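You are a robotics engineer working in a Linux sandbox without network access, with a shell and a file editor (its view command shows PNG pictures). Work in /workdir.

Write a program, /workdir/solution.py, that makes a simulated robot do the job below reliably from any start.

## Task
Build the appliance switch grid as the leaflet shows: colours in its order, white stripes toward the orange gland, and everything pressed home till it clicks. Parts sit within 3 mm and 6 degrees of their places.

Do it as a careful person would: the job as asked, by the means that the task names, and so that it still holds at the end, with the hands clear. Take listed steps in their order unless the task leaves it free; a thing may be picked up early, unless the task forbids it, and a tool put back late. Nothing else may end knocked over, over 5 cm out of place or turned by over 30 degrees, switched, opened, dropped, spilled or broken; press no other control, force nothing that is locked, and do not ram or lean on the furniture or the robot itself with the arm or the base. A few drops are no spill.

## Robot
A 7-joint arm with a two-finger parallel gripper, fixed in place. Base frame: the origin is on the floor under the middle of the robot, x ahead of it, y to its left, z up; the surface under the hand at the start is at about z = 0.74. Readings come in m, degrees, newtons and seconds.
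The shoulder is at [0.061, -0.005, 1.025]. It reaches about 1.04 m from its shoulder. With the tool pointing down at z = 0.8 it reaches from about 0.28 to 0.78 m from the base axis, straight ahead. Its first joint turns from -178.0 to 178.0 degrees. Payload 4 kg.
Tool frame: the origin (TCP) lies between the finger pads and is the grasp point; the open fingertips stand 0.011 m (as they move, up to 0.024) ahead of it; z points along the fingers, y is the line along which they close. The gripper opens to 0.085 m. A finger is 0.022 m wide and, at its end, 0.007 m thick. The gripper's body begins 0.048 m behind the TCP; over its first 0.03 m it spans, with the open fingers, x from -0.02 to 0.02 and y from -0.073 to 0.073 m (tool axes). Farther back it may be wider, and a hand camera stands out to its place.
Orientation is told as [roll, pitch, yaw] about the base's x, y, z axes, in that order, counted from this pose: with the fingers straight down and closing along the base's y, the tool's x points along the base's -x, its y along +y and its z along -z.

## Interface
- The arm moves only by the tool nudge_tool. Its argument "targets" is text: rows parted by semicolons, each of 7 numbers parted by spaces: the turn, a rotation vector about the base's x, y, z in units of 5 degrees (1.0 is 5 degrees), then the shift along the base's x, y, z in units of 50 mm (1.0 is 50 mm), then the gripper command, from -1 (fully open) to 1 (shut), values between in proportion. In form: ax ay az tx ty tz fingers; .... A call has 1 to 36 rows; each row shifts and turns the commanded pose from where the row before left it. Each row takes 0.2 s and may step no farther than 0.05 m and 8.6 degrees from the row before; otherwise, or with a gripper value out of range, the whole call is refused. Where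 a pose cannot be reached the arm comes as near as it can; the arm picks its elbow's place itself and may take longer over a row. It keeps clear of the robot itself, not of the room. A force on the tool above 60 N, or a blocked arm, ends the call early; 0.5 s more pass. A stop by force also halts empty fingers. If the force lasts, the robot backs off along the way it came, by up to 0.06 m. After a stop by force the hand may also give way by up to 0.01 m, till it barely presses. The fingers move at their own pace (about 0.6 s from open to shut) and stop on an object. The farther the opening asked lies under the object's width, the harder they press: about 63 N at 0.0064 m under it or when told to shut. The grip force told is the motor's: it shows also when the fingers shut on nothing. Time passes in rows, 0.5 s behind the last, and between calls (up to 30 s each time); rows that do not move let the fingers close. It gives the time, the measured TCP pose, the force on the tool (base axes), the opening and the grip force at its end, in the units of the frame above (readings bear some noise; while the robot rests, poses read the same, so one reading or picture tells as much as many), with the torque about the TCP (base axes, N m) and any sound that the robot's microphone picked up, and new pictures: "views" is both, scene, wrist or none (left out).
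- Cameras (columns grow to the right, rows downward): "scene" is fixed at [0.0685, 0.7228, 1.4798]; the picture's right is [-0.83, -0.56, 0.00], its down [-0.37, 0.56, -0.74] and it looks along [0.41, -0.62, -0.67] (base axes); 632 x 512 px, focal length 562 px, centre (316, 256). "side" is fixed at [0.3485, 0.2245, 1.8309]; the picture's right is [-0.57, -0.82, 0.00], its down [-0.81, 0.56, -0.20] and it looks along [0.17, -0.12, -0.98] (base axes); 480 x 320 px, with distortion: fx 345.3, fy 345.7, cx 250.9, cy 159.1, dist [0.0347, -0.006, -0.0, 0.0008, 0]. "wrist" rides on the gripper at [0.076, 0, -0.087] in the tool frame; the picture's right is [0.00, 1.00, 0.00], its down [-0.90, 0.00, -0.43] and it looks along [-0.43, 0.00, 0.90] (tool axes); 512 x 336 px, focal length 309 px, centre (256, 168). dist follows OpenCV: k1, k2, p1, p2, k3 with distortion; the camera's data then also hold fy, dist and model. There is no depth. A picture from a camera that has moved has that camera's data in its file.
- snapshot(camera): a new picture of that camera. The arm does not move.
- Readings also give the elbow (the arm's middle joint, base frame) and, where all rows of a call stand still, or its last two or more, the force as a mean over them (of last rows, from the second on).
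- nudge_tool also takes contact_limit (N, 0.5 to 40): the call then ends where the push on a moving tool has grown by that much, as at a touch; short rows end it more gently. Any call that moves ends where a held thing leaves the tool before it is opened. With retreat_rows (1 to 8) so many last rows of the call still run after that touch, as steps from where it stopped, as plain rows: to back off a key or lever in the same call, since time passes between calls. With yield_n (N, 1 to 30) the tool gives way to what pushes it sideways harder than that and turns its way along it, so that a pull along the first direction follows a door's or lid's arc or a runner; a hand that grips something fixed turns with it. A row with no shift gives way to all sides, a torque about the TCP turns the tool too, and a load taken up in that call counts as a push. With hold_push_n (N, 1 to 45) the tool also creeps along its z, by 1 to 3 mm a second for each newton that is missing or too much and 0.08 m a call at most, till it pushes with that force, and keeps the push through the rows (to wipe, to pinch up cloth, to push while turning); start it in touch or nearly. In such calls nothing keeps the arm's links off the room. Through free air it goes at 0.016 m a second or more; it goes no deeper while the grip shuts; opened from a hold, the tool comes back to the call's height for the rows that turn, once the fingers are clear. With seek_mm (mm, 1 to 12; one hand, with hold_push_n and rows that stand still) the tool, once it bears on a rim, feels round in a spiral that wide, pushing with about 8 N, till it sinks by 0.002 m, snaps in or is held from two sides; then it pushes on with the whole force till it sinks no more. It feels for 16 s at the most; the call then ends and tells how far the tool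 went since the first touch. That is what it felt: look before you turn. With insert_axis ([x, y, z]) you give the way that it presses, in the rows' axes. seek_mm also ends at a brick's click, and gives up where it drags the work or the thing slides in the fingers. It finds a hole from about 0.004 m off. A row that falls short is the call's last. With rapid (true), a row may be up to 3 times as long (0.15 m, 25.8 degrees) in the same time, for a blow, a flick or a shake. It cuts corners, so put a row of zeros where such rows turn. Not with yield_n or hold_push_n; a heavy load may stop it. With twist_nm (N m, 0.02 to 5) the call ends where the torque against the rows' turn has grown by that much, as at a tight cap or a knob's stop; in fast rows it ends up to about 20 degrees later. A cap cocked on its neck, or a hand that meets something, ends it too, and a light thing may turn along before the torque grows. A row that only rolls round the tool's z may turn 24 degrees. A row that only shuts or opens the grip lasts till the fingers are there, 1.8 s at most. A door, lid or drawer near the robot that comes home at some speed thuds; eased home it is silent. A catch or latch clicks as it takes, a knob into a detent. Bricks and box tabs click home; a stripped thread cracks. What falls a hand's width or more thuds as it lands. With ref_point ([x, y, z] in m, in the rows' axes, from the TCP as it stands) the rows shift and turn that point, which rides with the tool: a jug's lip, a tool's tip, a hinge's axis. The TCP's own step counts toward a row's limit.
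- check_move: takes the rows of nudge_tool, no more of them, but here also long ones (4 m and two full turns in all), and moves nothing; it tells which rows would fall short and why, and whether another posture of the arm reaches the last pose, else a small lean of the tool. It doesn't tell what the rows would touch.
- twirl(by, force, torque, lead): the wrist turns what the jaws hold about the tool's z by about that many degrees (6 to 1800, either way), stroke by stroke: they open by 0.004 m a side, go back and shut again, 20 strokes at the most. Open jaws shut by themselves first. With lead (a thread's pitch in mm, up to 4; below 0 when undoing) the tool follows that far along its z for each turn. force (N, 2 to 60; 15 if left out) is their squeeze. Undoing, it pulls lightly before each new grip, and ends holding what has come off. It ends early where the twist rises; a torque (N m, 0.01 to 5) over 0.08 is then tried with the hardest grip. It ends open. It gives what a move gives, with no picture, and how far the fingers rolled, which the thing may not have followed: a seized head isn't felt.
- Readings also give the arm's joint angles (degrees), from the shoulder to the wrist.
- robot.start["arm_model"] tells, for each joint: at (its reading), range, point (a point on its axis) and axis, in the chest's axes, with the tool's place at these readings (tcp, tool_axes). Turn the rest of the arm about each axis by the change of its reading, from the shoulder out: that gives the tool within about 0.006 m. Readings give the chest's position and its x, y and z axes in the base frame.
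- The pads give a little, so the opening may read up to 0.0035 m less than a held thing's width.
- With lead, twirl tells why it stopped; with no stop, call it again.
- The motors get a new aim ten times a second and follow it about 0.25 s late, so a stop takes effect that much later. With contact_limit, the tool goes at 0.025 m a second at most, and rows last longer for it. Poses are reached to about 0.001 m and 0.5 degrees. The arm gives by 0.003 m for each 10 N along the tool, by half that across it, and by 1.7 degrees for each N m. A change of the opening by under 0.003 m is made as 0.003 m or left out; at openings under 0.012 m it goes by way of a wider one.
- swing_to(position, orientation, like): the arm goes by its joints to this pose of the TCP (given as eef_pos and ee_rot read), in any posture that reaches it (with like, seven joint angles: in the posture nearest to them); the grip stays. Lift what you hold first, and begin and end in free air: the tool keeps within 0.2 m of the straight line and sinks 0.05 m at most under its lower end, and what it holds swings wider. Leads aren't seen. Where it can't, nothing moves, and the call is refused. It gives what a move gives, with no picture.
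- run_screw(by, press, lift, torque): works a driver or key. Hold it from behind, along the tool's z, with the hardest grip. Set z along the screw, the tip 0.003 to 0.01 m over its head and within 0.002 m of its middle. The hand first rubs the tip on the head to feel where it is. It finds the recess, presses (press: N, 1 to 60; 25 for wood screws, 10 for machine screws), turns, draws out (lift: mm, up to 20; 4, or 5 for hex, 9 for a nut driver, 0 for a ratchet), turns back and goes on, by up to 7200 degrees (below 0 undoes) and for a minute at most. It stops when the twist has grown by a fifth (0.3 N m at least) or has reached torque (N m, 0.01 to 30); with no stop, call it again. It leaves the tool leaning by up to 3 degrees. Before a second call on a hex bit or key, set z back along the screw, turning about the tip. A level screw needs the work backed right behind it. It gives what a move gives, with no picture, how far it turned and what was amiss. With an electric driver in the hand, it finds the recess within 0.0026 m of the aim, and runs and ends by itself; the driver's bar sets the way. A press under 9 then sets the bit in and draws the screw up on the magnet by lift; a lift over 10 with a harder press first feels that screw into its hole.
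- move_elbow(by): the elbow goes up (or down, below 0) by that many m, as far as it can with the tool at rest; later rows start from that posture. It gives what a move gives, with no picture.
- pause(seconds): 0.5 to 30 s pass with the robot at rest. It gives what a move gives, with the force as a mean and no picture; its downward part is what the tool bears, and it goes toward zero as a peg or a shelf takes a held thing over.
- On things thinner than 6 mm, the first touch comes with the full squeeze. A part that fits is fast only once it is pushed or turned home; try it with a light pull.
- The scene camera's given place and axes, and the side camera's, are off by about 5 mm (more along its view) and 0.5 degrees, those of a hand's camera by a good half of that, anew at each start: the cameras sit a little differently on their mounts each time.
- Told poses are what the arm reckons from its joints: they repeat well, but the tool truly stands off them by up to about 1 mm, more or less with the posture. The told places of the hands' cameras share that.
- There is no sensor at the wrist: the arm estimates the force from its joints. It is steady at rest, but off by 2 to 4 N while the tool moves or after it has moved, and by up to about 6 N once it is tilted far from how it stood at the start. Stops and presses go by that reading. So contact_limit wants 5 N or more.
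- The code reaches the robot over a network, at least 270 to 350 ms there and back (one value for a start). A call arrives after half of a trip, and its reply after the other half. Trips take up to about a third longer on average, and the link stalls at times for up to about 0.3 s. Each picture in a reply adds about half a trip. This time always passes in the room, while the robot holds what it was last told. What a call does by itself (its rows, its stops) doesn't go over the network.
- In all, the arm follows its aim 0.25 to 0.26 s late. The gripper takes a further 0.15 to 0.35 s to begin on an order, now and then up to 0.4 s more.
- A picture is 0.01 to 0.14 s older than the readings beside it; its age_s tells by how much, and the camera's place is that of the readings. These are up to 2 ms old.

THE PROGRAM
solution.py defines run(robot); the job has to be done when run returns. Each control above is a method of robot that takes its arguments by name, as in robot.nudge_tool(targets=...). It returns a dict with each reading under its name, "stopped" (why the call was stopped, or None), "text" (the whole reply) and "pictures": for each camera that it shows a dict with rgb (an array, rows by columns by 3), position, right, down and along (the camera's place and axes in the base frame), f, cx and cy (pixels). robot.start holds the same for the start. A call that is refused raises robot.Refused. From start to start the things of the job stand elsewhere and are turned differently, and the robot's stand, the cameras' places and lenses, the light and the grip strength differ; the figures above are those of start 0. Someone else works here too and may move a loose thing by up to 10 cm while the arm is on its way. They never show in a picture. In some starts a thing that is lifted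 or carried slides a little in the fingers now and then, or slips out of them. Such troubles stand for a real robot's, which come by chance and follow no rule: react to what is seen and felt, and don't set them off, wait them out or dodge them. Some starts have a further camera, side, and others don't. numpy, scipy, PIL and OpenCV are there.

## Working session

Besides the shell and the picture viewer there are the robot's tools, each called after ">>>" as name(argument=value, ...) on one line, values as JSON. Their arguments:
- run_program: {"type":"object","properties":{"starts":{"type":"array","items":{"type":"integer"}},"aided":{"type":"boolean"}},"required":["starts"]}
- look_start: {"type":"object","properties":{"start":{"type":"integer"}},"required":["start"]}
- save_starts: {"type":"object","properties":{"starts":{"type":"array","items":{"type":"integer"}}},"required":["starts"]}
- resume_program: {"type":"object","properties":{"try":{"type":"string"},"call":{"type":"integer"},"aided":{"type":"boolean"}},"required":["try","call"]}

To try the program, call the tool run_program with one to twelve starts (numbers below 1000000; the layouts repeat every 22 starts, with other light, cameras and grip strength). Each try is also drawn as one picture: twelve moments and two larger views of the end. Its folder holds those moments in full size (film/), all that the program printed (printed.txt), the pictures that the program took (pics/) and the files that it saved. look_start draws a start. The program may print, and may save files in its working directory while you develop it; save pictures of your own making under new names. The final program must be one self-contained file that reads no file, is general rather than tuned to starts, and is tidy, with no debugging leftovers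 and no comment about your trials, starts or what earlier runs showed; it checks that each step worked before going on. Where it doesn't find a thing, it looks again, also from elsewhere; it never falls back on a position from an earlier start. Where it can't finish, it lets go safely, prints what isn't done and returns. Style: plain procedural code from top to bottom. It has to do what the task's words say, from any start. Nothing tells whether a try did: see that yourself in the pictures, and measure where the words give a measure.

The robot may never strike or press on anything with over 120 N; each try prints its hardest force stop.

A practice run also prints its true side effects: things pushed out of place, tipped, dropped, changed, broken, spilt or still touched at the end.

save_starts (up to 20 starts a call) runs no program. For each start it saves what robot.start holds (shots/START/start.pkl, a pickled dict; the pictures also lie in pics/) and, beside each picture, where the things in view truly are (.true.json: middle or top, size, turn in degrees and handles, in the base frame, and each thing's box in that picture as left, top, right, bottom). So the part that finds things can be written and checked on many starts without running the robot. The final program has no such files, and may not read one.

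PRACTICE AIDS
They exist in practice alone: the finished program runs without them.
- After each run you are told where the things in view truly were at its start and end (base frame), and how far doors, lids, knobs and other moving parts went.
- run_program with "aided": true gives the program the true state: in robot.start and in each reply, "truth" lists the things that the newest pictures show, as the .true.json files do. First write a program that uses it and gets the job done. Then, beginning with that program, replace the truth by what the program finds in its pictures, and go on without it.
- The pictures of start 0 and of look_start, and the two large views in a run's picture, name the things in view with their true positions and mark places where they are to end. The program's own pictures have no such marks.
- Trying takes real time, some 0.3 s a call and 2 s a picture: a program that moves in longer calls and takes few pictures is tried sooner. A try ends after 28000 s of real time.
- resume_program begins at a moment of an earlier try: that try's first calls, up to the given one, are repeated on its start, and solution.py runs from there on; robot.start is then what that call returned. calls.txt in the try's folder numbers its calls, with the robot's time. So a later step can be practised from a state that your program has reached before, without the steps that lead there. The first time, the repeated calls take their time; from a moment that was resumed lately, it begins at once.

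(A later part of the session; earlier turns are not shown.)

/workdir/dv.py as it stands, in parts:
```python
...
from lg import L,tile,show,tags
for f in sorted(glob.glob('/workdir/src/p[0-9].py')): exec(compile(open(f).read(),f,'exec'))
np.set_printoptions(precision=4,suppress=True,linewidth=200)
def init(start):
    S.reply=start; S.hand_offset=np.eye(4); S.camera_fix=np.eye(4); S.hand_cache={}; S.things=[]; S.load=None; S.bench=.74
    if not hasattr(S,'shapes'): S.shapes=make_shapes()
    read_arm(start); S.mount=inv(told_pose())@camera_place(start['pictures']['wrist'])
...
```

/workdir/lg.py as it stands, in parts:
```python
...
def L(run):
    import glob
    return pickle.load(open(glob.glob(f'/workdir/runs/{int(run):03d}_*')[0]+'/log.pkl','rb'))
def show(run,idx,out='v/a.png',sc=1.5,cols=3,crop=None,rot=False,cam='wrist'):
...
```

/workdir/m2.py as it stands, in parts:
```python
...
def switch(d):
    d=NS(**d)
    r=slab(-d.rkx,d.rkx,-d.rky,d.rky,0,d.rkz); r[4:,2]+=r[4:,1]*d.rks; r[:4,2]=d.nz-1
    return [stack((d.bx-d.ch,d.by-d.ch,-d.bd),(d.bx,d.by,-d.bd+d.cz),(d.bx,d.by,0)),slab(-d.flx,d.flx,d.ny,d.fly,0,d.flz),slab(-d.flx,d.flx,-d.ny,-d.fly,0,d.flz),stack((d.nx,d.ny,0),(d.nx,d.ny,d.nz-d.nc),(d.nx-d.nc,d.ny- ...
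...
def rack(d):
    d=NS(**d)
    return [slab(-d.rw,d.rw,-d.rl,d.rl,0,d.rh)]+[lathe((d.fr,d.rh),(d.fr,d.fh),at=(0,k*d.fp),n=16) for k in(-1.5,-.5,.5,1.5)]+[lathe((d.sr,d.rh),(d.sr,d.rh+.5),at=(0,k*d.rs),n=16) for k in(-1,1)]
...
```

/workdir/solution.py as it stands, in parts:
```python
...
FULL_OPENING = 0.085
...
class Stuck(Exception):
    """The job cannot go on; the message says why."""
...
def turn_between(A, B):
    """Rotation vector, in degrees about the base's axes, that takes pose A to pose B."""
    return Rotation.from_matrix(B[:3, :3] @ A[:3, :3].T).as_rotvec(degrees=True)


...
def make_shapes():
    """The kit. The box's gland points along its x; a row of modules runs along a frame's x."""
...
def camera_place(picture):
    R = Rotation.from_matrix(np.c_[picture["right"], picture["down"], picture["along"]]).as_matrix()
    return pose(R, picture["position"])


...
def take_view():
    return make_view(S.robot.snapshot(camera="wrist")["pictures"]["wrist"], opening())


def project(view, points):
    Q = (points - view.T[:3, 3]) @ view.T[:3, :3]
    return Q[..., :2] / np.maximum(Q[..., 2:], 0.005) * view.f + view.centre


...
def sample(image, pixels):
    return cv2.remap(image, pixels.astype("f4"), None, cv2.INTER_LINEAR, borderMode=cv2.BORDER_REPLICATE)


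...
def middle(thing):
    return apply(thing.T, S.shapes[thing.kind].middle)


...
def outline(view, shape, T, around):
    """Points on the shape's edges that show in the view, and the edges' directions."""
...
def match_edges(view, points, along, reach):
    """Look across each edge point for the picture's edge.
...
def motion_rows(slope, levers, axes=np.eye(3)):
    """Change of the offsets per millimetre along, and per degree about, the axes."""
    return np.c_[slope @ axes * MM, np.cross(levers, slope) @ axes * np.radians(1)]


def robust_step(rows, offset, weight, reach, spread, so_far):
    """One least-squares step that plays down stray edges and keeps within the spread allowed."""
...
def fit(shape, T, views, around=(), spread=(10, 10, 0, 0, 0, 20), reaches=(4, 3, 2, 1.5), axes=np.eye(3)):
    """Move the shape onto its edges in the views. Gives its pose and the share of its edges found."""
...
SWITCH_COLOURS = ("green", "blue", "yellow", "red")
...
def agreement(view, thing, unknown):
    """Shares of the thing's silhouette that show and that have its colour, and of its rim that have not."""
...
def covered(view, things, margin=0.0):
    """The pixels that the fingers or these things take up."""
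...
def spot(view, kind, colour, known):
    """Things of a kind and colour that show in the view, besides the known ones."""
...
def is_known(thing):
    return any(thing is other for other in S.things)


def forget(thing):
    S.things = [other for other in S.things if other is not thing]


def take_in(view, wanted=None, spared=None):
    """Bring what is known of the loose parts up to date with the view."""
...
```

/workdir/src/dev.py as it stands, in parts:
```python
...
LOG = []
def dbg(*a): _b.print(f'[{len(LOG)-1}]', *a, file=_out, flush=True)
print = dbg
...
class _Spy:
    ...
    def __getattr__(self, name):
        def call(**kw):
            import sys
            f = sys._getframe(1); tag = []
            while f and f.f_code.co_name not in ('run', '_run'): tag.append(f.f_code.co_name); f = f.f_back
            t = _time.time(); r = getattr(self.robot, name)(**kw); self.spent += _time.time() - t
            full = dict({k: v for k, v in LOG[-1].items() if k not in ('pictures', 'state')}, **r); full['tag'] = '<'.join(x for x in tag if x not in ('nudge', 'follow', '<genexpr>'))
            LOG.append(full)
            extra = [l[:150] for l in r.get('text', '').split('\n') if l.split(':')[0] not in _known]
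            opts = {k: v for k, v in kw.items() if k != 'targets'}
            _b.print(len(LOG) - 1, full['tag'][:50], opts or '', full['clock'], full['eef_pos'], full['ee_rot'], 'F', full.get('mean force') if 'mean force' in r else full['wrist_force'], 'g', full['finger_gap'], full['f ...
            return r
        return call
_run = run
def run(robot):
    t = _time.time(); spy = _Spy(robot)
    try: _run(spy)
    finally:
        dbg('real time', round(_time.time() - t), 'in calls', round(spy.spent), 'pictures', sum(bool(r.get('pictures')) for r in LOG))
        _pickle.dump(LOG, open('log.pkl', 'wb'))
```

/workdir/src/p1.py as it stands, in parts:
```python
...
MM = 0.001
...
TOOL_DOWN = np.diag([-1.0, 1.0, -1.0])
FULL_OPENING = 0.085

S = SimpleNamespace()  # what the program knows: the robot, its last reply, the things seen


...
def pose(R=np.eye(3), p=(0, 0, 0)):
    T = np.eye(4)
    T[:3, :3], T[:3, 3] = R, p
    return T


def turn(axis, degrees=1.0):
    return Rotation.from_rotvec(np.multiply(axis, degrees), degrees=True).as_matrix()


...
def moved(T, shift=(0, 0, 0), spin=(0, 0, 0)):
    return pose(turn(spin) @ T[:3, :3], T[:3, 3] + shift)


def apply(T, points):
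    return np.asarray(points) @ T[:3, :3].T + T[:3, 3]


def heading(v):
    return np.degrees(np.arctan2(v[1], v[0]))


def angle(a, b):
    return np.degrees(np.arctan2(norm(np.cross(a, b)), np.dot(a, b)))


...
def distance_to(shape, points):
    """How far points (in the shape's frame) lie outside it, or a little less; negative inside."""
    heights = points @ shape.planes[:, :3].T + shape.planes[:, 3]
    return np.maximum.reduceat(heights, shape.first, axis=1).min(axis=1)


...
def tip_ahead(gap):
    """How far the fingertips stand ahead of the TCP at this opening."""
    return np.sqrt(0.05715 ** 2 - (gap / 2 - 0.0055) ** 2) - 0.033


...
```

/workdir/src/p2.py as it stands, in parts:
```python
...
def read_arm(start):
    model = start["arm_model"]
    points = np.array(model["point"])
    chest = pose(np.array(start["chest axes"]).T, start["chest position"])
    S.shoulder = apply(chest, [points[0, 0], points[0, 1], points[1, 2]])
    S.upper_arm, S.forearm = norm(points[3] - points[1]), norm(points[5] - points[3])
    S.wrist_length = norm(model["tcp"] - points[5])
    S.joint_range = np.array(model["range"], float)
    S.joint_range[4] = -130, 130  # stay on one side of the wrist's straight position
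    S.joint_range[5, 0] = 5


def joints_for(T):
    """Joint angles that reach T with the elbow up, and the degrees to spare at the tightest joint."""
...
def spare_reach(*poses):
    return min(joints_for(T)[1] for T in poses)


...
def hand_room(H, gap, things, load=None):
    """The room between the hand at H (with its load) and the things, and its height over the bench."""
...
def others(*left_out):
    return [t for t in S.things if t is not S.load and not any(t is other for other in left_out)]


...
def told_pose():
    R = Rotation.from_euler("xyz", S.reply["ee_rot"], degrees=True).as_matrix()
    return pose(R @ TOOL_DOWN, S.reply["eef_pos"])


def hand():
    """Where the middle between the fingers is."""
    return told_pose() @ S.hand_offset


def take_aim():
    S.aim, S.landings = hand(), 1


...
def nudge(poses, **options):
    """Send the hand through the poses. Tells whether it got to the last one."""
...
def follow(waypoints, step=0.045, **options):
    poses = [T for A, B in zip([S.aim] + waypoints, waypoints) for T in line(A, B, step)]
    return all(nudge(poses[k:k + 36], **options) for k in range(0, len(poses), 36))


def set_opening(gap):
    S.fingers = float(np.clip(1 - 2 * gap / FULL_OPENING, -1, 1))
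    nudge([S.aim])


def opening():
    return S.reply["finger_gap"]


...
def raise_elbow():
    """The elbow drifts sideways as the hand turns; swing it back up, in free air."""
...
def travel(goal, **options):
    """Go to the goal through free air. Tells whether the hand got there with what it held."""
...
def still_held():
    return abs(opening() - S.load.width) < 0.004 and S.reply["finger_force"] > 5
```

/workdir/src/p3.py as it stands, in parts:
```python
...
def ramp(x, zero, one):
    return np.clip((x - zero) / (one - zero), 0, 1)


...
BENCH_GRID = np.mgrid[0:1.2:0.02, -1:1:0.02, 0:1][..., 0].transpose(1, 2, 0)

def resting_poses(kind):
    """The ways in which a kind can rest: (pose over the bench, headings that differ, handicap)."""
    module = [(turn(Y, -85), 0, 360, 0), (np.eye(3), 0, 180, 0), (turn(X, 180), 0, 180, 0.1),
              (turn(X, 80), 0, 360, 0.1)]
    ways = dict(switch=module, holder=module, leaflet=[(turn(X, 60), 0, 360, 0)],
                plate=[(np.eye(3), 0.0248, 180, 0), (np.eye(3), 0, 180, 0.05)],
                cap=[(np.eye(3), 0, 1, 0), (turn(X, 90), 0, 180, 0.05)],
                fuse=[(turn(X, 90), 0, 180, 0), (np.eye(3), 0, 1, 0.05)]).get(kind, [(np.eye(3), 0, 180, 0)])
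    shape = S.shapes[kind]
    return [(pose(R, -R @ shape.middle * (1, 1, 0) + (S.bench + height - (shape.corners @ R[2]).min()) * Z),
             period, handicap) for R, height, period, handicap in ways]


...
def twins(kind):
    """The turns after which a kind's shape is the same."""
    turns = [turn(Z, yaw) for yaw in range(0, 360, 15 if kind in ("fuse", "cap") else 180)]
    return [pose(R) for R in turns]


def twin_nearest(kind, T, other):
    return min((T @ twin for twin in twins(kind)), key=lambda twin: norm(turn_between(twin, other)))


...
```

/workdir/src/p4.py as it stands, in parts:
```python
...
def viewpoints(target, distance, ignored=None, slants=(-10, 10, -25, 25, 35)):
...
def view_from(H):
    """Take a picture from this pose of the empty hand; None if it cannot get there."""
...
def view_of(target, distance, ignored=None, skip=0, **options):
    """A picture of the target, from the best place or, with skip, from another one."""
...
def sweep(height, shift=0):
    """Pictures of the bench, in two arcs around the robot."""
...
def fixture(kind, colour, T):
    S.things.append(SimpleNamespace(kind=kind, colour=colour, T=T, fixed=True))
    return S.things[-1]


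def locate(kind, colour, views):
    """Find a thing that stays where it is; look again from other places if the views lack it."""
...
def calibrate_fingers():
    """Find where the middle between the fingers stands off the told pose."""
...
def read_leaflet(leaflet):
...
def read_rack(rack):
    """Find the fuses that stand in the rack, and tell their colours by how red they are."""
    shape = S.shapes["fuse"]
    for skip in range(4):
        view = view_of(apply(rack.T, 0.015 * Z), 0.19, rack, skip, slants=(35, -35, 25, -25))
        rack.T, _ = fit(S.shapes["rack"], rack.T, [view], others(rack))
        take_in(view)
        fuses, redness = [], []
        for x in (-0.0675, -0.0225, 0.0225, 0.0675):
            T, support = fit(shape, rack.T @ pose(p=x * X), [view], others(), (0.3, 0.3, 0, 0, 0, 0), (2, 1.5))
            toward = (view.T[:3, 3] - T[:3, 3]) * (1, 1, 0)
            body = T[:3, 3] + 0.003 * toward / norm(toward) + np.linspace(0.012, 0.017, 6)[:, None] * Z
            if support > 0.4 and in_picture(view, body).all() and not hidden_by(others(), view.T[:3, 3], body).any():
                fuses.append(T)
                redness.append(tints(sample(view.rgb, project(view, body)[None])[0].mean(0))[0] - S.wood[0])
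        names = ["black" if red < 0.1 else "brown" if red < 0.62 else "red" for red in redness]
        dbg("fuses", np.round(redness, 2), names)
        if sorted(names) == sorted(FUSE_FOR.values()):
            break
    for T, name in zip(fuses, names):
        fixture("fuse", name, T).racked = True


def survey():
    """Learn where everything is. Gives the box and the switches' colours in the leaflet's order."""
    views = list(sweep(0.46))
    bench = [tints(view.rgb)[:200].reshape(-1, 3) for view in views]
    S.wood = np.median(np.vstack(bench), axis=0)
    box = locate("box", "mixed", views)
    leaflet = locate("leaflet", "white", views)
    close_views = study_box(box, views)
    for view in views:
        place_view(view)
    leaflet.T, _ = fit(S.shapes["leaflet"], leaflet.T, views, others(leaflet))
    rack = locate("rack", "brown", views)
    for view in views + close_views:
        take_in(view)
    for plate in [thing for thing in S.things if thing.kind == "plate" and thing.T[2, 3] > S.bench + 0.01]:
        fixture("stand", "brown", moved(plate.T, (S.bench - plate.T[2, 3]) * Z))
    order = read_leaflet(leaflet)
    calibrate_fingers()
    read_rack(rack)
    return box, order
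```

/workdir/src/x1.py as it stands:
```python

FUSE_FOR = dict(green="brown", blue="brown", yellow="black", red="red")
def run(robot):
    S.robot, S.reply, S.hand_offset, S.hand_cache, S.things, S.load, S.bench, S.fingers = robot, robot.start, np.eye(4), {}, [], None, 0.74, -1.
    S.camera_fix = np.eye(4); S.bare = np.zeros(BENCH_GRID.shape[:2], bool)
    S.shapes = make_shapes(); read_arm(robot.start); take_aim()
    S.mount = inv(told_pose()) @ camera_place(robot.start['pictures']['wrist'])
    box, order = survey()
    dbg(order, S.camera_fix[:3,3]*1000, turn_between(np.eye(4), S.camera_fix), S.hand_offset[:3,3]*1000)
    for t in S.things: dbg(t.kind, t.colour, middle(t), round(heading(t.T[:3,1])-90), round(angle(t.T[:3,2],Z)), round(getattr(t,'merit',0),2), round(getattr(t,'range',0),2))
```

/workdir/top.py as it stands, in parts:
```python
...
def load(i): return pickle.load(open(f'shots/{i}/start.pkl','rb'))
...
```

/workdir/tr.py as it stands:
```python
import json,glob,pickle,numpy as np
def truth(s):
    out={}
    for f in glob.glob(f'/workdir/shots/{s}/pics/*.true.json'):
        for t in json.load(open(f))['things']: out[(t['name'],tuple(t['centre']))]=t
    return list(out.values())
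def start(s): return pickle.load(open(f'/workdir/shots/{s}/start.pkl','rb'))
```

```bash
cd /workdir && cat > src/p5.py <<'EOF'


# ---------------------------------------------------------------- choosing a grip and a place to go with it

def make_hold(kind, axis, centre, width, play, lowest=-50, final=False):
    """A pair of faces to grip. In the plane between the fingers: where the pads bear, and what is in their way."""
    shape, centre, width = S.shapes[kind], np.multiply(centre, MM), width * MM
    plane = np.array([v for v in (Z, X, Y) if v @ axis == 0])
    grid = centre + np.mgrid[-40:40.1:0.5, -40:40.1:0.5].reshape(2, -1).T * MM @ plane

    def solid(distance):
        return [distance_to(shape, grid + side * distance * axis) < 0.1 * MM for side in (-1, 1)]

    in_way = grid[:, 2] < lowest * MM
    for distance in np.arange(width / 2 + 0.6 * MM, width / 2 + (play / 2 + 7) * MM, 2 * MM):
        in_way |= np.any(solid(distance), axis=0)
    return SimpleNamespace(axis=axis, centre=centre, plane=plane, width=width, gap=width + play * MM, final=final,
                           grid=grid, in_way=in_way, face=grid[np.all(solid(width / 2 - 0.4 * MM), axis=0) & ~in_way])


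def make_holds():
    """Frames and the plate are gripped through two windows, modules by the neck. Final holds suit the fitting."""
    holds = dict(frame=[make_hold("frame", X, (0, 0, 5), 61.2, 11, 1, True), make_hold("frame", Y, (0, 0, 5), 54, 12, 1)],
                 plate=[make_hold("plate", X, (0, y, 14.5), 61.2, 10, lowest, lowest > 10)
                        for y in (-30, 30) for lowest in (11.5, 4)],
                 fuse=[make_hold("fuse", Y, (0, 0, 20), 6.4, 10, 15.5, True)],
                 cap=[make_hold("cap", Y, (0, 0, 9), 16.6, 12, 2.5, True)])
    for kind in ("switch", "holder"):
        holds[kind] = [make_hold(kind, Y, (0, 0, 8), 26, 12, final=True), make_hold(kind, Y, (0, 0, -11), 42, 12),
                       make_hold(kind, X, (0, 0, -8), 21.5, 12)]
    holds["holder"].append(make_hold("holder", Z, (0, 0, -5.25), 37.5, 12))
    return holds


def place_pads(hold, R, obstacles):
    """The hand's pose, in the part's frame and turned by R, that lays the pads best on the faces; and their area."""
    shifts = np.arange(-9, 9.1)[:, None] * MM

    def depth_to_touch(points, margin):
        x, _, z = ((points - hold.centre) @ R).T
        return z - margin + np.interp((np.abs(x - shifts) - margin) / MM, (8, 10.1, 11, 11.1), (0, 0.9, 3, 1000)) * MM

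    face = depth_to_touch(hold.face[::3], 0)
    depth = np.minimum(depth_to_touch(obstacles, MM).min(1), 0.012)
    area = 0.75 * (face < depth[:, None]).sum(1)
    k = np.argmax(area * (1 - np.abs(shifts[:, 0]) / 0.04))
    return pose(R, hold.centre + R @ (shifts[k, 0], 0, depth[k] - tip_ahead(hold.width))), area[k]


def backed(H, distance):
    return moved(H, -distance * H[:3, 2])


def tilt(H):
    return angle(H[:3, 2], -Z)


def strain(H, gap, things):
    """How awkward it is to come to H along the fingers and to rise from it; infinite if it cannot be done."""
    spare = spare_reach(H, backed(H, APPROACH), moved(H, 0.05 * Z))
    if spare < 2:
        return np.inf
    room, height = np.min([hand_room(backed(H, back), gap, things) for back in (0, 0.015, 0.03, APPROACH)], axis=0)
    if room < 1.5 * MM or height < 0.8 * MM:
        return np.inf
    return (tilt(H) / 45) ** 2 + 2 * ramp(spare, 20, 2) + 2 * ramp(room, 0.008, 0.001)


def grips_on(thing, things):
    """All ways to grip the thing where it lies among the things, the best first."""
    grips = []
    for twin in twins(thing.kind) if thing.kind in ROUND else [np.eye(4)]:
        T = thing.T @ twin
        for hold in S.holds[thing.kind]:
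            if abs(T[2, :3] @ hold.axis) > 0.2:
                continue
            in_way = (hold.in_way | (apply(T, hold.grid)[:, 2] < S.bench + MM)).reshape(161, 161).astype("u1")
            obstacles = hold.grid[(in_way > cv2.erode(in_way, None)).ravel()]
            for lean in range(0, 360, 5):
                z = turn(hold.axis, lean) @ -hold.plane[0]
                R = np.c_[np.cross(hold.axis, z), hold.axis, z]
                if tilt(T @ pose(R)) > 61:
                    continue
                G, area = place_pads(hold, R, obstacles)
                share = area / min(len(hold.face) / 4, 200)
                for flip in (np.eye(4), pose(turn(Z, 180))) if share > 0.12 else ():
                    H = T @ G @ flip
                    if spare_reach(H) > 2:
                        cost = (tilt(H) / 45) ** 2 + 3 * ramp(share, 0.7, 0.1) + abs(joints_for(H)[0][6]) / 500
                        grips.append(SimpleNamespace(hold=hold, twin=twin, G=G @ flip, H=H, cost=cost + (not hold.final)))
    grips = sorted(grips, key=lambda grip: grip.cost)[:250]
    for grip in grips:
        grip.cost += strain(grip.H, grip.hold.gap, things)
    return sorted((grip for grip in grips if grip.cost < np.inf), key=lambda grip: grip.cost)


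def seat_for(place, thing, hold, G):
    """The pose in its place that the thing can be brought to with this grip, or None."""
    if not hold.final or tilt(G) > (50 if thing.kind == "fuse" else 4):
        return None
    if thing.kind == "plate":
        seat = twin_nearest("plate", place.T, thing.T)
        return seat if (seat[:3, :3] @ hold.centre) @ S.box.T[:3, 0] > 0 and spare_reach(seat @ G) > 8 else None
    best = np.inf, None
    for twin in twins(thing.kind):
        H = place.T @ twin @ G
        across = abs(H[:3, 1] @ S.box.T[:3, 0])
        if thing.kind not in ROUND or across > 0.99 or tilt(G) > 4:
            cost = strain(H, hold.width + 0.004, others(thing, S.box, place.site)) if thing.kind in ROUND else 0
            cost += abs(joints_for(H)[0][6]) / 500 - across / 2
            if cost < best[0]:
                best = cost, place.T @ twin
    return best[1]


def free_spots(thing):
    """Bare places on the bench at a handy distance, the roomiest first."""
    radius = S.shapes[thing.kind].radius
    cells = BENCH_GRID[cv2.distanceTransform(S.bare.astype("u1"), cv2.DIST_L2, 3) * 0.02 > radius + 0.015]
    cells = cells[np.abs(norm((cells - S.shoulder)[:, :2], axis=1) - 0.52) < 0.13] + S.bench * Z
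    room = np.min([distance_to(S.shapes[t.kind], apply(inv(t.T), cells + 0.005 * Z)) for t in others(thing)], axis=0)
    merit = (np.minimum(room - radius, 0.07) - 0.1 * np.abs(norm((cells - S.shoulder)[:, :2], axis=1) - 0.52)
             - 0.05 * norm(cells - S.box.T[:3, 3], axis=1))
    spots = []
    for k in np.argsort(-merit):
        if room[k] > radius + 0.012 and all(norm(cells[k] - other) > 0.05 for other in spots):
            spots.append(cells[k])
    return spots[:12]


def rest_for(thing, rest, hold, G, spots):
    """A pose on the bench, resting in the given way, that the thing can be brought to with this grip; or None."""
    best = 6, None
    for rank, cell in enumerate(spots):
        outward = heading(cell - S.shoulder)
        if thing.kind == "plate":
            yaws = [heading(thing.T[:3, 0])]
        else:  # a lying module's neck points toward the robot, so that the hand can lean that way next
            yaws = outward + (np.arange(0, 360, 30) if rest[2, 2] > 0.9 or thing.kind in ROUND else np.arange(-60, 61, 30))
        for yaw, twin in itertools.product(yaws, twins(thing.kind) if rest[2, 2] < 0.9 else [np.eye(4)]):
            T = pose(turn(Z, yaw), cell * (1, 1, 0)) @ rest @ twin
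            H = T @ G
            cost = 0.15 * rank + abs(joints_for(H)[0][6]) / 200
            if abs(T[2, :3] @ hold.axis) < 0.2 and tilt(H) < 72 and cost + (tilt(H) / 45) ** 2 < best[0]:
                cost += strain(H, hold.gap, others(thing))
                if cost < best[0]:
                    best = cost, T
    return best


def ways_to_rest(kind):
    """How a part may be put down on the way: upright if that is steady, else on its side."""
    upright, side = np.eye(3), turn(X, 90) if kind in ROUND else turn(Y, -85)
    ways = dict(frame=[upright], plate=[upright], fuse=[side]).get(kind, [upright, side])
    return [resting(kind, R) for R in ways]


def plan_move(thing, place):
    """A grip on the thing and its goal: its place if that grip allows it, else a handier pose on the bench."""
    grips = grips_on(thing, others(thing))
    for grip in grips if place is not None else ():
        if seat_for(place, thing, grip.hold, grip.G) is not None:
            return grip, None
    spots = free_spots(thing)
    for rest in ways_to_rest(thing.kind):
        usable = [grip for grip in grips if thing.kind != "plate" or not grip.hold.final]
        usable = [grip for grip in usable if min(tilt(rest @ twin @ grip.G) for twin in twins(thing.kind)) < 72]
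        options = [(grip, *rest_for(thing, rest, grip.hold, grip.G, spots)) for grip in usable[:6]]
        options = [(grip.cost + cost, k) + (grip, T) for k, (grip, cost, T) in enumerate(options) if T is not None]
        if options:
            return min(options)[2:]
    return None, None
EOF
python3 - <<'EOF'
import re
p='/workdir/src/p1.py'; s=open(p).read()
s=s.replace('''FULL_OPENING = 0.085
''','''FULL_OPENING = 0.085
APPROACH = 0.045  # the hand takes its last look from this far behind a grip
ROUND = ("fuse", "cap")
''')
open(p,'w').write(s)
p='/workdir/src/p3.py'; s=open(p).read()
s=s.replace('''def resting_poses(kind):''','''def resting(kind, R, height=0.0):
    """The pose of a thing that rests, turned by R, with its middle over the origin."""
    shape = S.shapes[kind]
    return pose(R, -R @ shape.middle * (1, 1, 0) + (S.bench + height - (shape.corners @ R[2]).min()) * Z)


def resting_poses(kind):''')
s=s.replace('''    shape = S.shapes[kind]
    return [(pose(R, -R @ shape.middle * (1, 1, 0) + (S.bench + height - (shape.corners @ R[2]).min()) * Z),
             period, handicap) for R, height, period, handicap in ways]
''','''    return [(resting(kind, R, height), period, handicap) for R, height, period, handicap in ways]
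''')
s=s.replace('15 if kind in ("fuse", "cap") else 180','15 if kind in ROUND else 180')
open(p,'w').write(s)
EOF
python3 -c "
from tr import *
import json,glob
for s in (0,1,2):
    print(s,sorted(set(t['name'] for t in truth(s))),len(truth(s)))
print([t for t in truth(2) if t['name'] not in ('fuse cap','fuse holder') and 'switch' not in t['name'] and 'fuse' not in t['name']])
print(json.load(open(glob.glob('shots/2/pics/*.true.json')[0])).keys())
"; cat t1.py t2.py
```

```text
0 ['black fuse', 'brown fuse', 'fridge switch', 'fuse cap', 'fuse holder', 'grid frame', 'hob switch', 'hood switch', 'red fuse', 'washer switch'] 16
1 ['black fuse', 'brown fuse', 'fridge switch', 'fuse cap', 'fuse holder', 'grid frame', 'hob switch', 'hood switch', 'red fuse', 'washer switch'] 16
2 ['black fuse', 'brown fuse', 'fridge switch', 'fuse cap', 'fuse holder', 'grid frame', 'hob switch', 'hood switch', 'red fuse', 'washer switch'] 16
[{'name': 'grid frame', 'centre': [0.373, 0.216, 0.745], 'size': [0.132, 0.054, 0.01], 'yaw': 26.0, 'tilt': 0, 'foot_top_z': [0.74, 0.75], 'box': [308, 321, 405, 347]}, {'name': 'grid frame', 'centre': [0.576, 0.339, 0.745], 'size': [0.132, 0.054, 0.01], 'yaw': -162.0, 'tilt': 0, 'foot_top_z': [0.74, 0.75], 'box': [131, 332, 237, 361]}]
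dict_keys(['time_s', 'things'])
from dv import *
log=L(9); init(log[0]); views=[LV(log,i) for i,_ in tags(9)]
S.wood=np.median(np.vstack([tints(v.rgb)[v.fingers==0] for v in views]),0); print(S.wood)
ims=[]
for v in views:
    found=[]; t0=time.time()
    for kind,colour,ls in [('leaflet','white',.15),('box','mixed',.6),('rack','brown',.6)]+[(k,c,.6) for k,c,_ in KIT]:
        f=spot(v,kind,colour,found,ls); found+=f
    print(round(time.time()-t0,1),[(t.kind[:2],round(t.shown,1),round(float(t.filled),2),round(float(t.framed),2),round(t.support,2)) for t in found])
    ims+=[draw(v,found,1,fing=True),cmap(v)]
tile(ims,'v/a.png',4)
from dv import *
log=L(4); init(log[0]); x=[1.14,2.84,-1.66,.2,-.29,-.22]; S.camera_fix=pose(turn(x[3:]),np.array(x[:3])*MM); S.hand_offset=pose(p=[0,.00072,0])
ims=[]
for i in (31,32,33,34,35,36):
    v=LV(log,i); v.rgb=np.clip(v.rgb/255,0,1)**.55*255; im=draw(v,[],2,fing=True)[340:]; cv2.putText(im,str(v.gap),(5,20),0,.6,(255,0,0)); ims.append(im)
tile(ims,'v/a.png',2)
```

```bash
cd /workdir && cat > src/p6.py <<'EOF'


# ---------------------------------------------------------------- picking up and putting down

def name_of(thing):
    return f"{thing.colour} {thing.kind}"


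def look_at(thing):
    """Check from close by where the loose thing lies. Tells whether it is still there."""
    for skip in (0, 1):
        view = view_of(middle(thing), 0.17 + 1.2 * S.shapes[thing.kind].radius, thing, skip)
        if thing.fixed:
            return stands_in_rack(thing, view)
        take_in(view, wanted=thing)
        if not is_known(thing) or thing.view is view:
            break
    return is_known(thing)


def stands_in_rack(fuse, view):
    S.rack.T, _ = fit(S.shapes["rack"], S.rack.T, [view], others(S.rack), (2, 2, 0, 0, 0, 1))
    fuse.T, support = fit(S.shapes["fuse"], S.rack.T @ fuse.slot, [view], others(fuse), (0.3, 0.3, 0, 0, 0, 0), (2, 1.5))
    fuse.view = view
    dbg("in rack", round(support, 2))
    return support > 0.3


def candidates(place):
    """The loose things that would suit the place, those seen best and lying nearest first."""
    found = [t for t in S.things if (t.kind, t.colour) == (place.kind, place.colour) and not hasattr(t, "site")]
    return sorted(found, key=lambda t: norm(middle(t) - S.shoulder) - 0.3 * (t.T[2, 2] > 0.9))


def search(place):
    """Look for a part that has gone: first around where it was last known, then over the whole bench."""
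    for shift in ((0, 0), (0.09, 0), (0, 0.09), (-0.09, 0), (0, -0.09)):
        for H in itertools.islice(viewpoints(S.last_known * (1, 1, 0) + (*shift, S.bench + 0.09), 0.22), 1):
            view = view_from(H)
            if view is not None:
                take_in(view)
                if candidates(place):
                    return
    for height, shift in ((0.36, 0), (0.36, 9), (0.46, -9)):
        for view in sweep(height, shift):
            take_in(view)
            if candidates(place):
                return
    raise Stuck(f"no loose {name_of(place)} is to be seen")


def let_go(gap):
    """Open the fingers and draw the hand back along them."""
    set_opening(gap)
    if S.load is not None:
        S.load.T, S.load = hand() @ S.load.held, None
    follow([backed(S.aim, APPROACH)])


def pick_up(thing, grip):
    """Grip the thing after a last look at it, and lift it. Tells whether it is in the hand."""
    hold, shape = grip.hold, S.shapes[thing.kind]
    S.fingers = finger_command(hold.gap)
    if not travel(backed(grip.H, APPROACH)):
        return False
    raise_elbow()
    view = take_view()
    take_in(view, spared=thing)
    if thing.fixed:
        there = stands_in_rack(thing, view)
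    else:
        thing.T, _ = fit(shape, thing.T, [thing.view, view], others(thing), (3, 3, 0, 0, 0, 5), (5, 4, 3, 2))
        thing.T, support = fit(shape, thing.T, [view], others(thing), (0.3, 0.3, 0, 0, 0, 0.5), (3, 2, 1.5))
        _, filled, _ = agreement(view, thing, covered(view, others(thing)))
        there = support > 0.3 and filled > 0.5
        dbg("last look", round(support, 2), round(float(filled), 2))
    H = thing.T @ grip.twin @ grip.G
    dbg("  shift", (H - grip.H)[:3, 3] * 1000, "turn", turn_between(grip.H, H))
    if not there or hand_room(H, hold.gap, others(thing))[0] < 0:
        return False
    follow([backed(H, 0.03)])
    follow([H], 0.004, contact_limit=8)
    miss = (inv(hand()) @ H)[:3, 3]
    if miss[2] < 0.0025:
        set_opening(0)
    dbg("  miss", miss * 1000, "gap", opening())
    if abs(opening() - hold.width) > 0.002:
        let_go(hold.gap)
        return False
    thing.T, thing.fixed = thing.T @ grip.twin, False
    thing.held, thing.hold, thing.width = moved(inv(grip.G), miss * (1, 0, 1)), hold, opening()
    S.load = thing
    follow([moved(S.aim, 0.05 * Z)])
    return still_held()


def measure_load(view):
    """Fit the held part where it sits between the pads; it may have slid or turned there."""
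    load, shape, axes = S.load, S.shapes[S.load.kind], view.hand[:3, :3]
    spread = (3, 0.15, 0.4 if load.kind in ROUND else 2, 0.2, 3, 0.2)
    T, support = fit(shape, view.hand @ load.held, [view], (), spread, (5, 4, 3, 2, 1.5), axes)
    change = inv(view.hand) @ T
    dbg("  load", round(support, 2), (change - load.held)[:3, 3] * 1000, turn_between(load.held, change))
    load.held, load.T = change, T
    return support > 0.3


def put_down(goal):
    """Set the held part on the bench at about this pose."""
    load = S.load
    if not travel(moved(goal @ inv(load.held), 0.05 * Z)):
        return
    view = take_view()
    measure_load(view)
    H = goal @ inv(load.held)
    follow([moved(H, 0.012 * Z)])
    follow([moved(H, -0.004 * Z)], 0.003, contact_limit=6)
    dbg("  down at", (hand() - H)[:3, 3] * 1000)
    let_go(load.hold.gap)
    load.T, load.range = goal, np.inf


# ---------------------------------------------------------------- fitting a part in its place

def sight_error(view, centre):
    """The small shift by which the assembly, around the centre, shows off its known pose in this view."""
    edges = [outline(view, S.shapes[t.kind], t.T, [u for u in S.things if u is not t]) for t in S.assembly]
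    points, along = (np.concatenate(column) for column in zip(*edges))
    nearness = 1 / (1 + (norm(points - centre, axis=1) / 0.05) ** 2)
    so_far, error = np.zeros(6), np.eye(4)
    for reach in (5, 4, 3, 2, 1.5):
        offset, weight, slope = match_edges(view, apply(error, points), along, reach)
        rows = motion_rows(slope, points - centre)
        so_far += robust_step(rows, offset, weight * nearness, reach, (1.5, 1.5, 0.7, 0.1, 0.1, 0.3), so_far)
        R = turn(so_far[3:])
        error = pose(R, centre - R @ centre + so_far[:3] * MM)
    dbg("  sight", so_far, len(points))
    return error


def stripe_side(view, switch):
    """Above zero if the white stripe is on the rocker's +y half, below if on the other; about 1 when clear."""
    grid = np.mgrid[-8.5:8.6:0.25, -4.5:4.6:0.5, 15.7:16][..., 0].transpose(1, 2, 0)[..., [1, 0, 2]] * MM
    whiteness = sample(view.rgb, project(view, apply(switch.T, grid))).min(axis=2)
    bands = np.convolve(np.percentile(whiteness, 20, axis=1), np.ones(8) / 8, "valid")
    half = len(bands) // 2
    return (bands[half + 8:].max() - bands[:half - 8].max()) / (np.ptp(bands) + 5)


def push(force, seat, rows=8, **options):
    """Press toward the seat with this force. Tells whether a click was heard."""
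    nudge([S.aim] * rows, hold_push_n=force, insert_axis=[float(v) for v in -seat[:3, 2]], **options)
    return "heard: snap" in S.reply["text"]


def height_over(seat):
    return (hand() @ S.load.held - seat)[2, 3]


def aim_at(seat, height):
    """Hover over the seat, look at the part and the assembly together, and give the seat as it shows."""
    load = S.load
    if not travel(moved(seat @ inv(load.held), height * Z)):
        return None
    raise_elbow()
    view = take_view()
    if not still_held() or not measure_load(view):
        return None
    return sight_error(view, seat[:3, 3]) @ seat


def thread(seat, entry):
    """Lower the held part into its opening until it meets the catch. Gives the seat as it showed, or None."""
    for attempt in range(4):
        seen = aim_at(seat, entry + 0.012)
        if seen is None:
            return None
        H = seen @ inv(S.load.held)
        follow([moved(H, (entry + 0.003) * Z)])
        follow([moved(H, -0.002 * Z)], 0.003, contact_limit=7)
        dbg("  touch at", round(height_over(seen) * 1000, 1), (hand() - H)[:2, 3] * 1000)
        if attempt and height_over(seen) > entry - 0.003:
            push(10, seen, seek_mm=3)
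            push(2, seen)
            dbg("  sought", round(height_over(seen) * 1000, 1), (hand() - H)[:2, 3] * 1000)
        if height_over(seen) < entry - 0.003:
            return seen
        follow([moved(S.aim, 0.012 * Z)])
    return None


def press_home(seat):
    """Press harder and harder until the catch clicks, then finish the stroke and ease off."""
    clicked = False
    for force in (22, 34, 45):
        before = clicked
        clicked |= push(force, seat)
        dbg("  push", force, clicked, round(height_over(seat) * 1000, 1))
        if before or clicked and height_over(seat) < 0.0008:
            break
    push(2, seat)
    return clicked


def check_seated(place, seat):
    """Look at the part in its place. Gives how high over it the part stands, or None if it is not there."""
    view = take_view()
    error = sight_error(view, seat[:3, 3])
    T, support = fit(S.shapes[place.kind], error @ seat, [view], S.assembly, (0.7, 0.7, 2, 0.5, 0.5, 1), (5, 4, 3, 2, 1.5))
    T = inv(error) @ T
    dbg("  seated", round(support, 2), (T - seat)[:3, 3] * 1000, turn_between(seat, T))
    if place.kind == "switch":
        dbg("  stripe", stripe_side(view, SimpleNamespace(T=error @ place.T)))
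    return T if support > 0.3 else None


def fit_in(place):
    """Bring the held part home in its place. Tells whether it is."""
    load = S.load
    seat = seat_for(place, load, load.hold, inv(load.held))
    if load.kind == "switch":
        view = take_view()
        measure_load(view)
        side = stripe_side(view, load)
        dbg("  stripe", side, stripe_side(load.view, SimpleNamespace(T=load.picked)))
        seat = place.T @ pose(turn(Z, 0 if side > 0 else 180)) if abs(side) > 0.25 else None
    if seat is None:
        return False
    if load.kind == "plate":
        return fit_plate(place, seat)
    seen = thread(seat, ENTRY[load.kind])
    if seen is None:
        return False
    clicked = load.kind == "fuse" or press_home(seen)
    let_go(load.width + 0.009)
    T = check_seated(place, seat)
    if not clicked:
        raise Stuck(f"the {name_of(place)} did not click home")
    forget(load)
    return True


def fit_plate(place, seat):
    """The fingers cannot follow the plate down between the switches: release it just above, then press it home."""
    plate = S.load
    seen = aim_at(seat, 0.024)
    if seen is None:
        return False
    tips = (seen @ inv(plate.held))[2, 3] - tip_ahead(plate.width)
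    H = moved(seen @ inv(plate.held), (seen[2, 3] + 0.0225 - tips) * Z)
    follow([moved(H, 0.006 * Z)])
    follow([H], 0.003, contact_limit=7)
    dbg("  release at", round(height_over(seen) * 1000, 1), (hand() - H)[:2, 3] * 1000)
    let_go(plate.width + 0.006)
    for _ in range(4):
        T = check_seated(place, seat)
        H = pose(S.aim[:3, :3], apply(seen, (0, 0, 0.016 + tip_ahead(0))))
        S.fingers = 1
        follow([moved(H, 0.025 * Z)])
        set_opening(0)
        follow([moved(H, -0.002 * Z)], 0.003, contact_limit=6)
        height = (hand() - H)[2, 3]
        dbg("  touch at", height * 1000)
        clicked = False
        if height < 0.003:
            clicked = any(push(force, seen) for force in (20, 32, 45))
            push(25, seen)
            push(2, seen)
            dbg("  pressed", clicked, (hand() - H)[2, 3] * 1000)
        elif T is not None:
            follow([moved(S.aim, (seat - T)[:3, 3] * (1, 1, 0), turn_between(T, seat) * Z)], 0.001)
        follow([moved(S.aim, 0.06 * Z)])
        if clicked:
            check_seated(place, seat)
            forget(plate)
            return True
    raise Stuck("the plate did not click home")


# ---------------------------------------------------------------- the job

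ENTRY = dict(frame=0.0095, switch=0.024, holder=0.024, fuse=0.0133, cap=0.012)  # height at which a part enters
FUSE_FOR = dict(green="brown", blue="brown", yellow="black", red="red")


def list_places(order):
    """Every part's place in the box, in the order of the leaflet's steps."""
    def place(kind, colour, x, y, z, site=None):
        T = S.box.T @ pose(turn(Z, -90), np.multiply((x, y, z), MM))
        return SimpleNamespace(kind=kind, colour=colour, T=T, fixed=True, site=site)

    ys = (42, 14, -14, -42)
    frames = [place("frame", "grey", x, 0, 46) for x in (30, -30)]
    switches = [place("switch", colour, 30, y, 56, frames[0]) for colour, y in zip(order, ys)]
    holders = [place("holder", "white", -30, y, 56, frames[1]) for y in ys]
    fuses = [place("fuse", FUSE_FOR[colour], -30, y, 56.2, holder) for colour, y, holder in zip(order, ys, holders)]
    caps = [place("cap", "black", -30, y, 69.5, fuse) for y, fuse in zip(ys, fuses)]
    return frames + switches + holders + fuses + caps + [place("plate", "white", 0, 0, 52)]


def choose(place):
    """A loose part for the place, freshly seen, with a grip on it and its goal."""
    for _ in range(8):
        if not candidates(place):
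            search(place)
        thing = candidates(place)[0]
        S.last_known = middle(thing)
        if not look_at(thing):
            forget(thing)
            continue
        grip, goal = plan_move(thing, place)
        if grip is not None:
            return thing, grip, goal
        raise Stuck(f"no grip on the {name_of(place)}")
    raise Stuck(f"the {name_of(place)} cannot be gripped")


def install(place):
    for _ in range(10):
        thing, grip, goal = choose(place)
        dbg(name_of(place), middle(thing), "tilt", round(angle(thing.T[:3, 2], Z)), "grip", round(grip.hold.width * 1000), round(tilt(grip.H)), round(grip.cost, 2),
            "final" if goal is None else (goal[:3, 3], round(angle(goal[:3, 2], Z)), round(tilt(goal @ grip.G))))
        thing.picked = thing.T
        if pick_up(thing, grip):
            if goal is not None:
                put_down(goal)
            elif fit_in(place):
                S.things.append(place)
                S.assembly.append(place)
                return
        if S.load is not None:
            raise Stuck("holding")
    raise Stuck(f"the {name_of(place)} would not go in")


def set_up(robot):
    S.robot, S.reply, S.fingers = robot, robot.start, -1.0
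    S.hand_offset, S.camera_fix, S.hand_cache = np.eye(4), np.eye(4), {}
    S.things, S.load, S.bench, S.bare = [], None, 0.74, np.zeros(BENCH_GRID.shape[:2], bool)
    S.shapes = make_shapes()
    S.holds = make_holds()
    S.mount = inv(told_pose()) @ camera_place(robot.start["pictures"]["wrist"])
    S.places = None
    read_arm(robot.start)
    take_aim()


def run(robot):
    set_up(robot)
    try:
        S.places = list_places(survey())
        while S.places:
            install(S.places[0])
            S.places.pop(0)
        print("The switch grid is built.")
    except Stuck as reason:
        print(f"Stopped: {reason}.")
    follow([moved(S.aim, 0.08 * Z)])
EOF
python3 - <<'EOF'
p='/workdir/src/p2.py'; s=open(p).read()
s=s.replace('''def set_opening(gap):
    S.fingers = float(np.clip(1 - 2 * gap / FULL_OPENING, -1, 1))
''','''def finger_command(gap):
    return float(np.clip(1 - 2 * gap / FULL_OPENING, -1, 1))


def set_opening(gap):
    S.fingers = finger_command(gap)
''')
open(p,'w').write(s)
p='/workdir/src/p4.py'; s=open(p).read()
s=s.replace('''"black" if red < 0.1 else "brown" if red < 0.62''','''"black" if red < 0.22 else "brown" if red < 0.8''')
s=s.replace('''        fixture("fuse", name, T).racked = True''','''        fixture("fuse", name, T).slot = inv(rack.T) @ T''')
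s=s.replace('''    """Learn where everything is. Gives the box and the switches' colours in the leaflet's order."""''','''    """Learn where everything is. Gives the switches' colours in the leaflet's order."""''')
s=s.replace('''    rack = locate("rack", "brown", views)
    for view in views + close_views:
        take_in(view)
    for plate in [thing for thing in S.things if thing.kind == "plate" and thing.T[2, 3] > S.bench + 0.01]:
        fixture("stand", "brown", moved(plate.T, (S.bench - plate.T[2, 3]) * Z))
    order = read_leaflet(leaflet)
    calibrate_fingers()
    read_rack(rack)
    return box, order''','''    S.box, S.assembly, S.rack = box, [box], locate("rack", "brown", views)
    plates = [plate for view in views for plate in spot(view, "plate", "white", S.things)]
    for plate in sorted(plates, key=lambda plate: -plate.merit)[:1]:
        if plate.T[2, 3] > S.bench + 0.01:
            fixture("stand", "brown", moved(plate.T, (S.bench - plate.T[2, 3]) * Z))
    for view in views + close_views:
        take_in(view)
    order = read_leaflet(leaflet)
    calibrate_fingers()
    read_rack(S.rack)
    return order''')
open(p,'w').write(s)
p='/workdir/src/dev.py'; s=open(p).read()
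s=s.replace('''_run = run
''','''def _dump():
    import copy
    keep = {k: v for k, v in vars(S).items() if k not in ('robot', 'reply', 'shapes', 'holds', 'hand_cache')}
    views = [(t, vars(t).pop('view')) for t in S.things if hasattr(t, 'view')]
    holds = [(t, vars(t).pop('hold')) for t in S.things if hasattr(t, 'hold')]
    _pickle.dump(keep, open(f'state_{len(LOG) - 1 + _base:04d}.pkl', 'wb'))
    for t, v in views: t.view = v
    for t, v in holds: t.hold = v
_install, _survey, _list, _set_up, _base = install, survey, list_places, set_up, 0
def install(place):
    _dump(); dbg('=====', 21 - len(S.places), place.kind, place.colour, 'clock', S.reply['clock']); _install(place)
def survey():
    order = _survey()
    dbg(order, 'fix', S.camera_fix[:3,3]*1000, turn_between(np.eye(4), S.camera_fix), 'hand', S.hand_offset[:3,3]*1000, 'box', S.box.T[:3, 3], round(heading(S.box.T[:3, 0]), 2))
    dbg(' '.join(f"{t.kind[:2]}-{t.colour[:2]}({middle(t)[0]:.3f},{middle(t)[1]:.3f},{angle(t.T[:3,2],Z):.0f},{getattr(t,'merit',0):.1f})" for t in S.things))
    return order
if RESUME:
    _state = _pickle.loads(__import__('base64').b64decode(RESUME[1])); _base = RESUME[0]
    def set_up(robot):
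        robot.start.update({k: v for k, v in _pickle.loads(__import__('base64').b64decode(RESUME[2])).items() if k not in robot.start or k == 'pictures'})
        _set_up(robot); vars(S).update(_state)
    survey = lambda: None
    list_places = lambda order: _state['places']
_run = run
''')
s=s.replace('''    try: _run(spy)
''','''    try: _run(spy)
    except Exception:
        import traceback; dbg(traceback.format_exc()); raise
''')
s=s.replace("np.set_printoptions(precision=4,","np.set_printoptions(precision=2,")
s=s.replace("f'[{len(LOG)-1}]'","f'[{len(LOG)-1+_base}]'").replace("_b.print(len(LOG) - 1, full","_b.print(len(LOG) - 1 + _base, full")
s=s.replace("    try: _run(spy)\n","    try: _run(spy)\n")
open(p,'w').write(s)
EOF
cat > mk.py <<'EOF'
# python3 mk.py [run call] : build solution.py (dev), optionally for resuming
import sys,glob,base64,pickle
src=''.join(open(f).read() for f in sorted(glob.glob('/workdir/src/p[0-9].py')))
res='None'
if len(sys.argv)>2:
    d=glob.glob(f'/workdir/runs/{int(sys.argv[1]):03d}_*')[0]; n=int(sys.argv[2]); s=int(d.split('start')[1])
    st=pickle.load(open('/workdir/shots/0/start.pkl','rb'))
    l0=pickle.load(open(d+'/log.pkl','rb'))[0]
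    extra={'arm_model':l0['arm_model'],'pictures':{'wrist':{k:v for k,v in l0['pictures']['wrist'].items() if k!='rgb'}}}
    res=repr((n,base64.b64encode(open(f'{d}/state_{n:04d}.pkl','rb').read()).decode(),base64.b64encode(pickle.dumps(extra)).decode()))
open('/workdir/solution.py','w').write(src+'\nRESUME = '+res+'\n'+open('/workdir/src/dev.py').read())
EOF
rm src/x1.py; sed -i 's/^    if not hasattr(S,.shapes.): S.shapes=make_shapes()/    if not hasattr(S,"shapes"): S.shapes=make_shapes(); S.holds=make_holds()/' dv.py; echo "dbg=print" >> dv.py
cat > t3.py <<'EOF'
from dv import *
log=L(14); t0=time.time(); init(log[0]); print('init',time.time()-t0)
for k,hs in S.holds.items(): print(k,[(round(h.width*1000),len(h.face)//4) for h in hs])
S.bare=np.ones(BENCH_GRID.shape[:2],bool)
def add(kind,colour,x,y,yaw,R=np.eye(3),h=0):
    t=fixture(kind,colour,pose(turn(Z,yaw),(x,y,0))@resting(kind,R,h)); return t
S.box=add('box','mixed',.67,.1486,0); S.box.T=pose(p=(.67,.1486,.74))
add('leaflet','white',.951,.164,-79,turn(X,60)); rack=add('rack','brown',.77,-.106,90)
for c,x,y,yaw in [('green',.5546,-.2122,-175),('red',.656,-.309,115),('blue',.4075,.0066,99),('yellow',.552,.123,-11)]: add('switch',c,x,y,yaw,turn(Y,-85))
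for x,y,yaw in [(.7037,.006,-92),(.561,-.062,0),(.491,.028,-26),(.786,.04,70)]: add('holder','white',x,y,yaw,turn(Y,-85))
for x,y,yaw in [(.645,.316,-10),(.4756,.392,149)]: add('frame','grey',x,y,yaw)
for x,y in [(.727,.388),(.551,.263),(.8575,.472),(.848,.577)]: add('cap','black',x,y,0)
add('plate','white',.655,.521,90,h=.0248); add('stand','brown',.655,.521,90)
for c,y in zip(['brown','red','brown','black'],[-.173,-.128,-.083,-.038]): add('fuse',c,.77,y,0)
places=list_places(list(SWITCH_COLOURS))
for t in list(S.things):
    pl=[p for p in places if (p.kind,p.colour)==(t.kind,t.colour)]
    if not pl: continue
    t0=time.time(); grip,goal=plan_move(t,pl[0])
    if grip is None: print(name_of(t),'NONE'); continue
    tip=apply(grip.G,[0,0,tip_ahead(grip.hold.width)])*1000
    print(name_of(t),middle(t)[:2],'w',round(grip.hold.width*1000),'tilt',round(tilt(grip.H)),'cost',round(grip.cost,2),'tip',tip.round(1),'final' if goal is None else (goal[:2,3].round(2),round(angle(goal[:3,2],Z)),round(tilt(goal@grip.G))),round(time.time()-t0,1))
EOF
python3 t3.py
```

```text
init 3.6261188983917236
frame [(61, 413), (54, 764)]
plate [(61, 96), (61, 96), (61, 96), (61, 96)]
fuse [(6, 35)]
cap [(17, 68)]
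switch [(26, 204), (42, 483), (22, 1296)]
holder [(26, 215), (42, 483), (22, 1312), (38, 471)]
green switch [ 0.5546 -0.2122] w 26 tilt 15 cost 0.88 tip [-8.1  0.  13.6] (array([ 0.54, -0.2 ]), 0, 70) 2.0
red switch [ 0.656 -0.309] w 26 tilt 0 cost 0.29 tip [-12.   0.  15.] (array([0.44, 0.24]), 85, 0) 0.5
blue switch [0.4075 0.0066] w 26 tilt 20 cost 1.27 tip [-8.   0.  13.1] (array([0.44, 0.24]), 0, 65) 2.1
yellow switch [0.552 0.123] w 26 tilt 25 cost 2.85 tip [-7.9  0.  12.6] (array([0.44, 0.24]), 0, 60) 1.8
white holder [0.7037 0.006 ] w 26 tilt 15 cost 0.55 tip [-8.1  0.  13.6] (array([0.44, 0.24]), 0, 70) 2.4
white holder [ 0.561 -0.062] w 26 tilt 15 cost 2.3 tip [-8.1  0.  13.6] (array([0.44, 0.24]), 0, 70) 1.9
white holder [0.491 0.028] w 26 tilt 20 cost 2.11 tip [-8.   0.  13.1] (array([0.44, 0.24]), 0, 65) 2.1
white holder [0.786 0.04 ] w 26 tilt 20 cost 0.9 tip [-8.   0.  13.1] (array([0.44, 0.24]), 0, 65) 2.0
grey frame [0.645 0.316] w 61 tilt 0 cost 0.1 tip [0.  0.  1.5] final 0.5
grey frame [0.4756 0.392 ] w 61 tilt 0 cost 0.03 tip [0.  0.  1.5] final 0.4
black cap [0.727 0.388] w 17 tilt 15 cost 0.22 tip [3.1 0.  5.3] (array([ 0.66, -0.12]), 0, 15) 2.7
black cap [0.551 0.263] w 17 tilt 0 cost 0.03 tip [0. 0. 3.] final 2.2
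black cap [0.8575 0.472 ] w 17 tilt 40 cost 2.57 tip [5.1 0.  9.1] (array([0.46, 0.24]), 0, 40) 1.2
black cap [0.848 0.577] w 17 tilt 55 cost 4.56 tip [ 7.4  0.  11.1] (array([0.46, 0.24]), 0, 55) 0.7
white plate [0.655 0.521] w 61 tilt 20 cost 1.67 tip [ 0.  27.5  7.5] (array([0.24, 0.48]), 0, 20) 0.6
brown fuse [ 0.77  -0.173] w 6 tilt 10 cost 0.53 tip [-1.5  0.  17.5] final 2.0
red fuse [ 0.77  -0.128] w 6 tilt 5 cost 0.44 tip [-0.3  0.  16.8] final 1.7
brown fuse [ 0.77  -0.083] w 6 tilt 5 cost 0.44 tip [-0.3  0.  16.8] final 1.8
black fuse [ 0.77  -0.038] w 6 tilt 5 cost 0.53 tip [-0.3  0.  16.8] final 1.3
```

```bash
cd /workdir && python3 - <<'EOF'
p='/workdir/src/p5.py'; s=open(p).read()
s=s.replace('''        usable = [grip for grip in grips if thing.kind != "plate" or not grip.hold.final]
        usable = [grip for grip in usable if min(tilt(rest @ twin @ grip.G) for twin in twins(thing.kind)) < 72]
        options = [(grip, *rest_for(thing, rest, grip.hold, grip.G, spots)) for grip in usable[:6]]
        options = [(grip.cost + cost, k) + (grip, T) for k, (grip, cost, T) in enumerate(options) if T is not None]
        if options:
            return min(options)[2:]
''','''        leans = [min(tilt(rest @ twin @ grip.G) for twin in twins(thing.kind)) for grip in grips]
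        usable = [(grip.cost + (lean / 45) ** 2, grip) for grip, lean in zip(grips, leans)
                  if lean < 72 and not (thing.kind == "plate" and grip.hold.final)]
        best = np.inf, None, None
        for least, grip in sorted(usable, key=lambda pair: pair[0])[:10]:
            if least + 0.5 < best[0]:
                cost, T = rest_for(thing, rest, grip.hold, grip.G, spots)
                if T is not None and grip.cost + cost < best[0]:
                    best = grip.cost + cost, grip, T
        if best[1] is not None:
            return best[1:]
''')
open(p,'w').write(s)
EOF
python3 t3.py | sed -n 8,15p; python3 mk.py
```

```text
green switch [ 0.5546 -0.2122] w 26 tilt 15 cost 0.88 tip [-8.1  0.  13.6] (array([ 0.54, -0.2 ]), 0, 70) 1.3
red switch [ 0.656 -0.309] w 26 tilt 0 cost 0.07 tip [-12.   0.  15.] (array([0.44, 0.24]), 85, 0) 0.4
blue switch [0.4075 0.0066] w 26 tilt 25 cost 1.65 tip [-7.9  0.  12.6] (array([0.44, 0.24]), 0, 60) 3.2
yellow switch [0.552 0.123] w 26 tilt 25 cost 2.85 tip [-7.9  0.  12.6] (array([0.44, 0.24]), 0, 60) 2.1
white holder [0.7037 0.006 ] w 26 tilt 15 cost 0.55 tip [-8.1  0.  13.6] (array([0.44, 0.24]), 0, 70) 1.2
white holder [ 0.561 -0.062] w 26 tilt 15 cost 2.3 tip [-8.1  0.  13.6] (array([0.44, 0.24]), 0, 70) 2.1
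white holder [0.491 0.028] w 26 tilt 20 cost 2.11 tip [-8.   0.  13.1] (array([0.44, 0.24]), 0, 65) 2.3
white holder [0.786 0.04 ] w 26 tilt 20 cost 0.9 tip [-8.   0.  13.1] (array([0.44, 0.24]), 0, 65) 1.7
```

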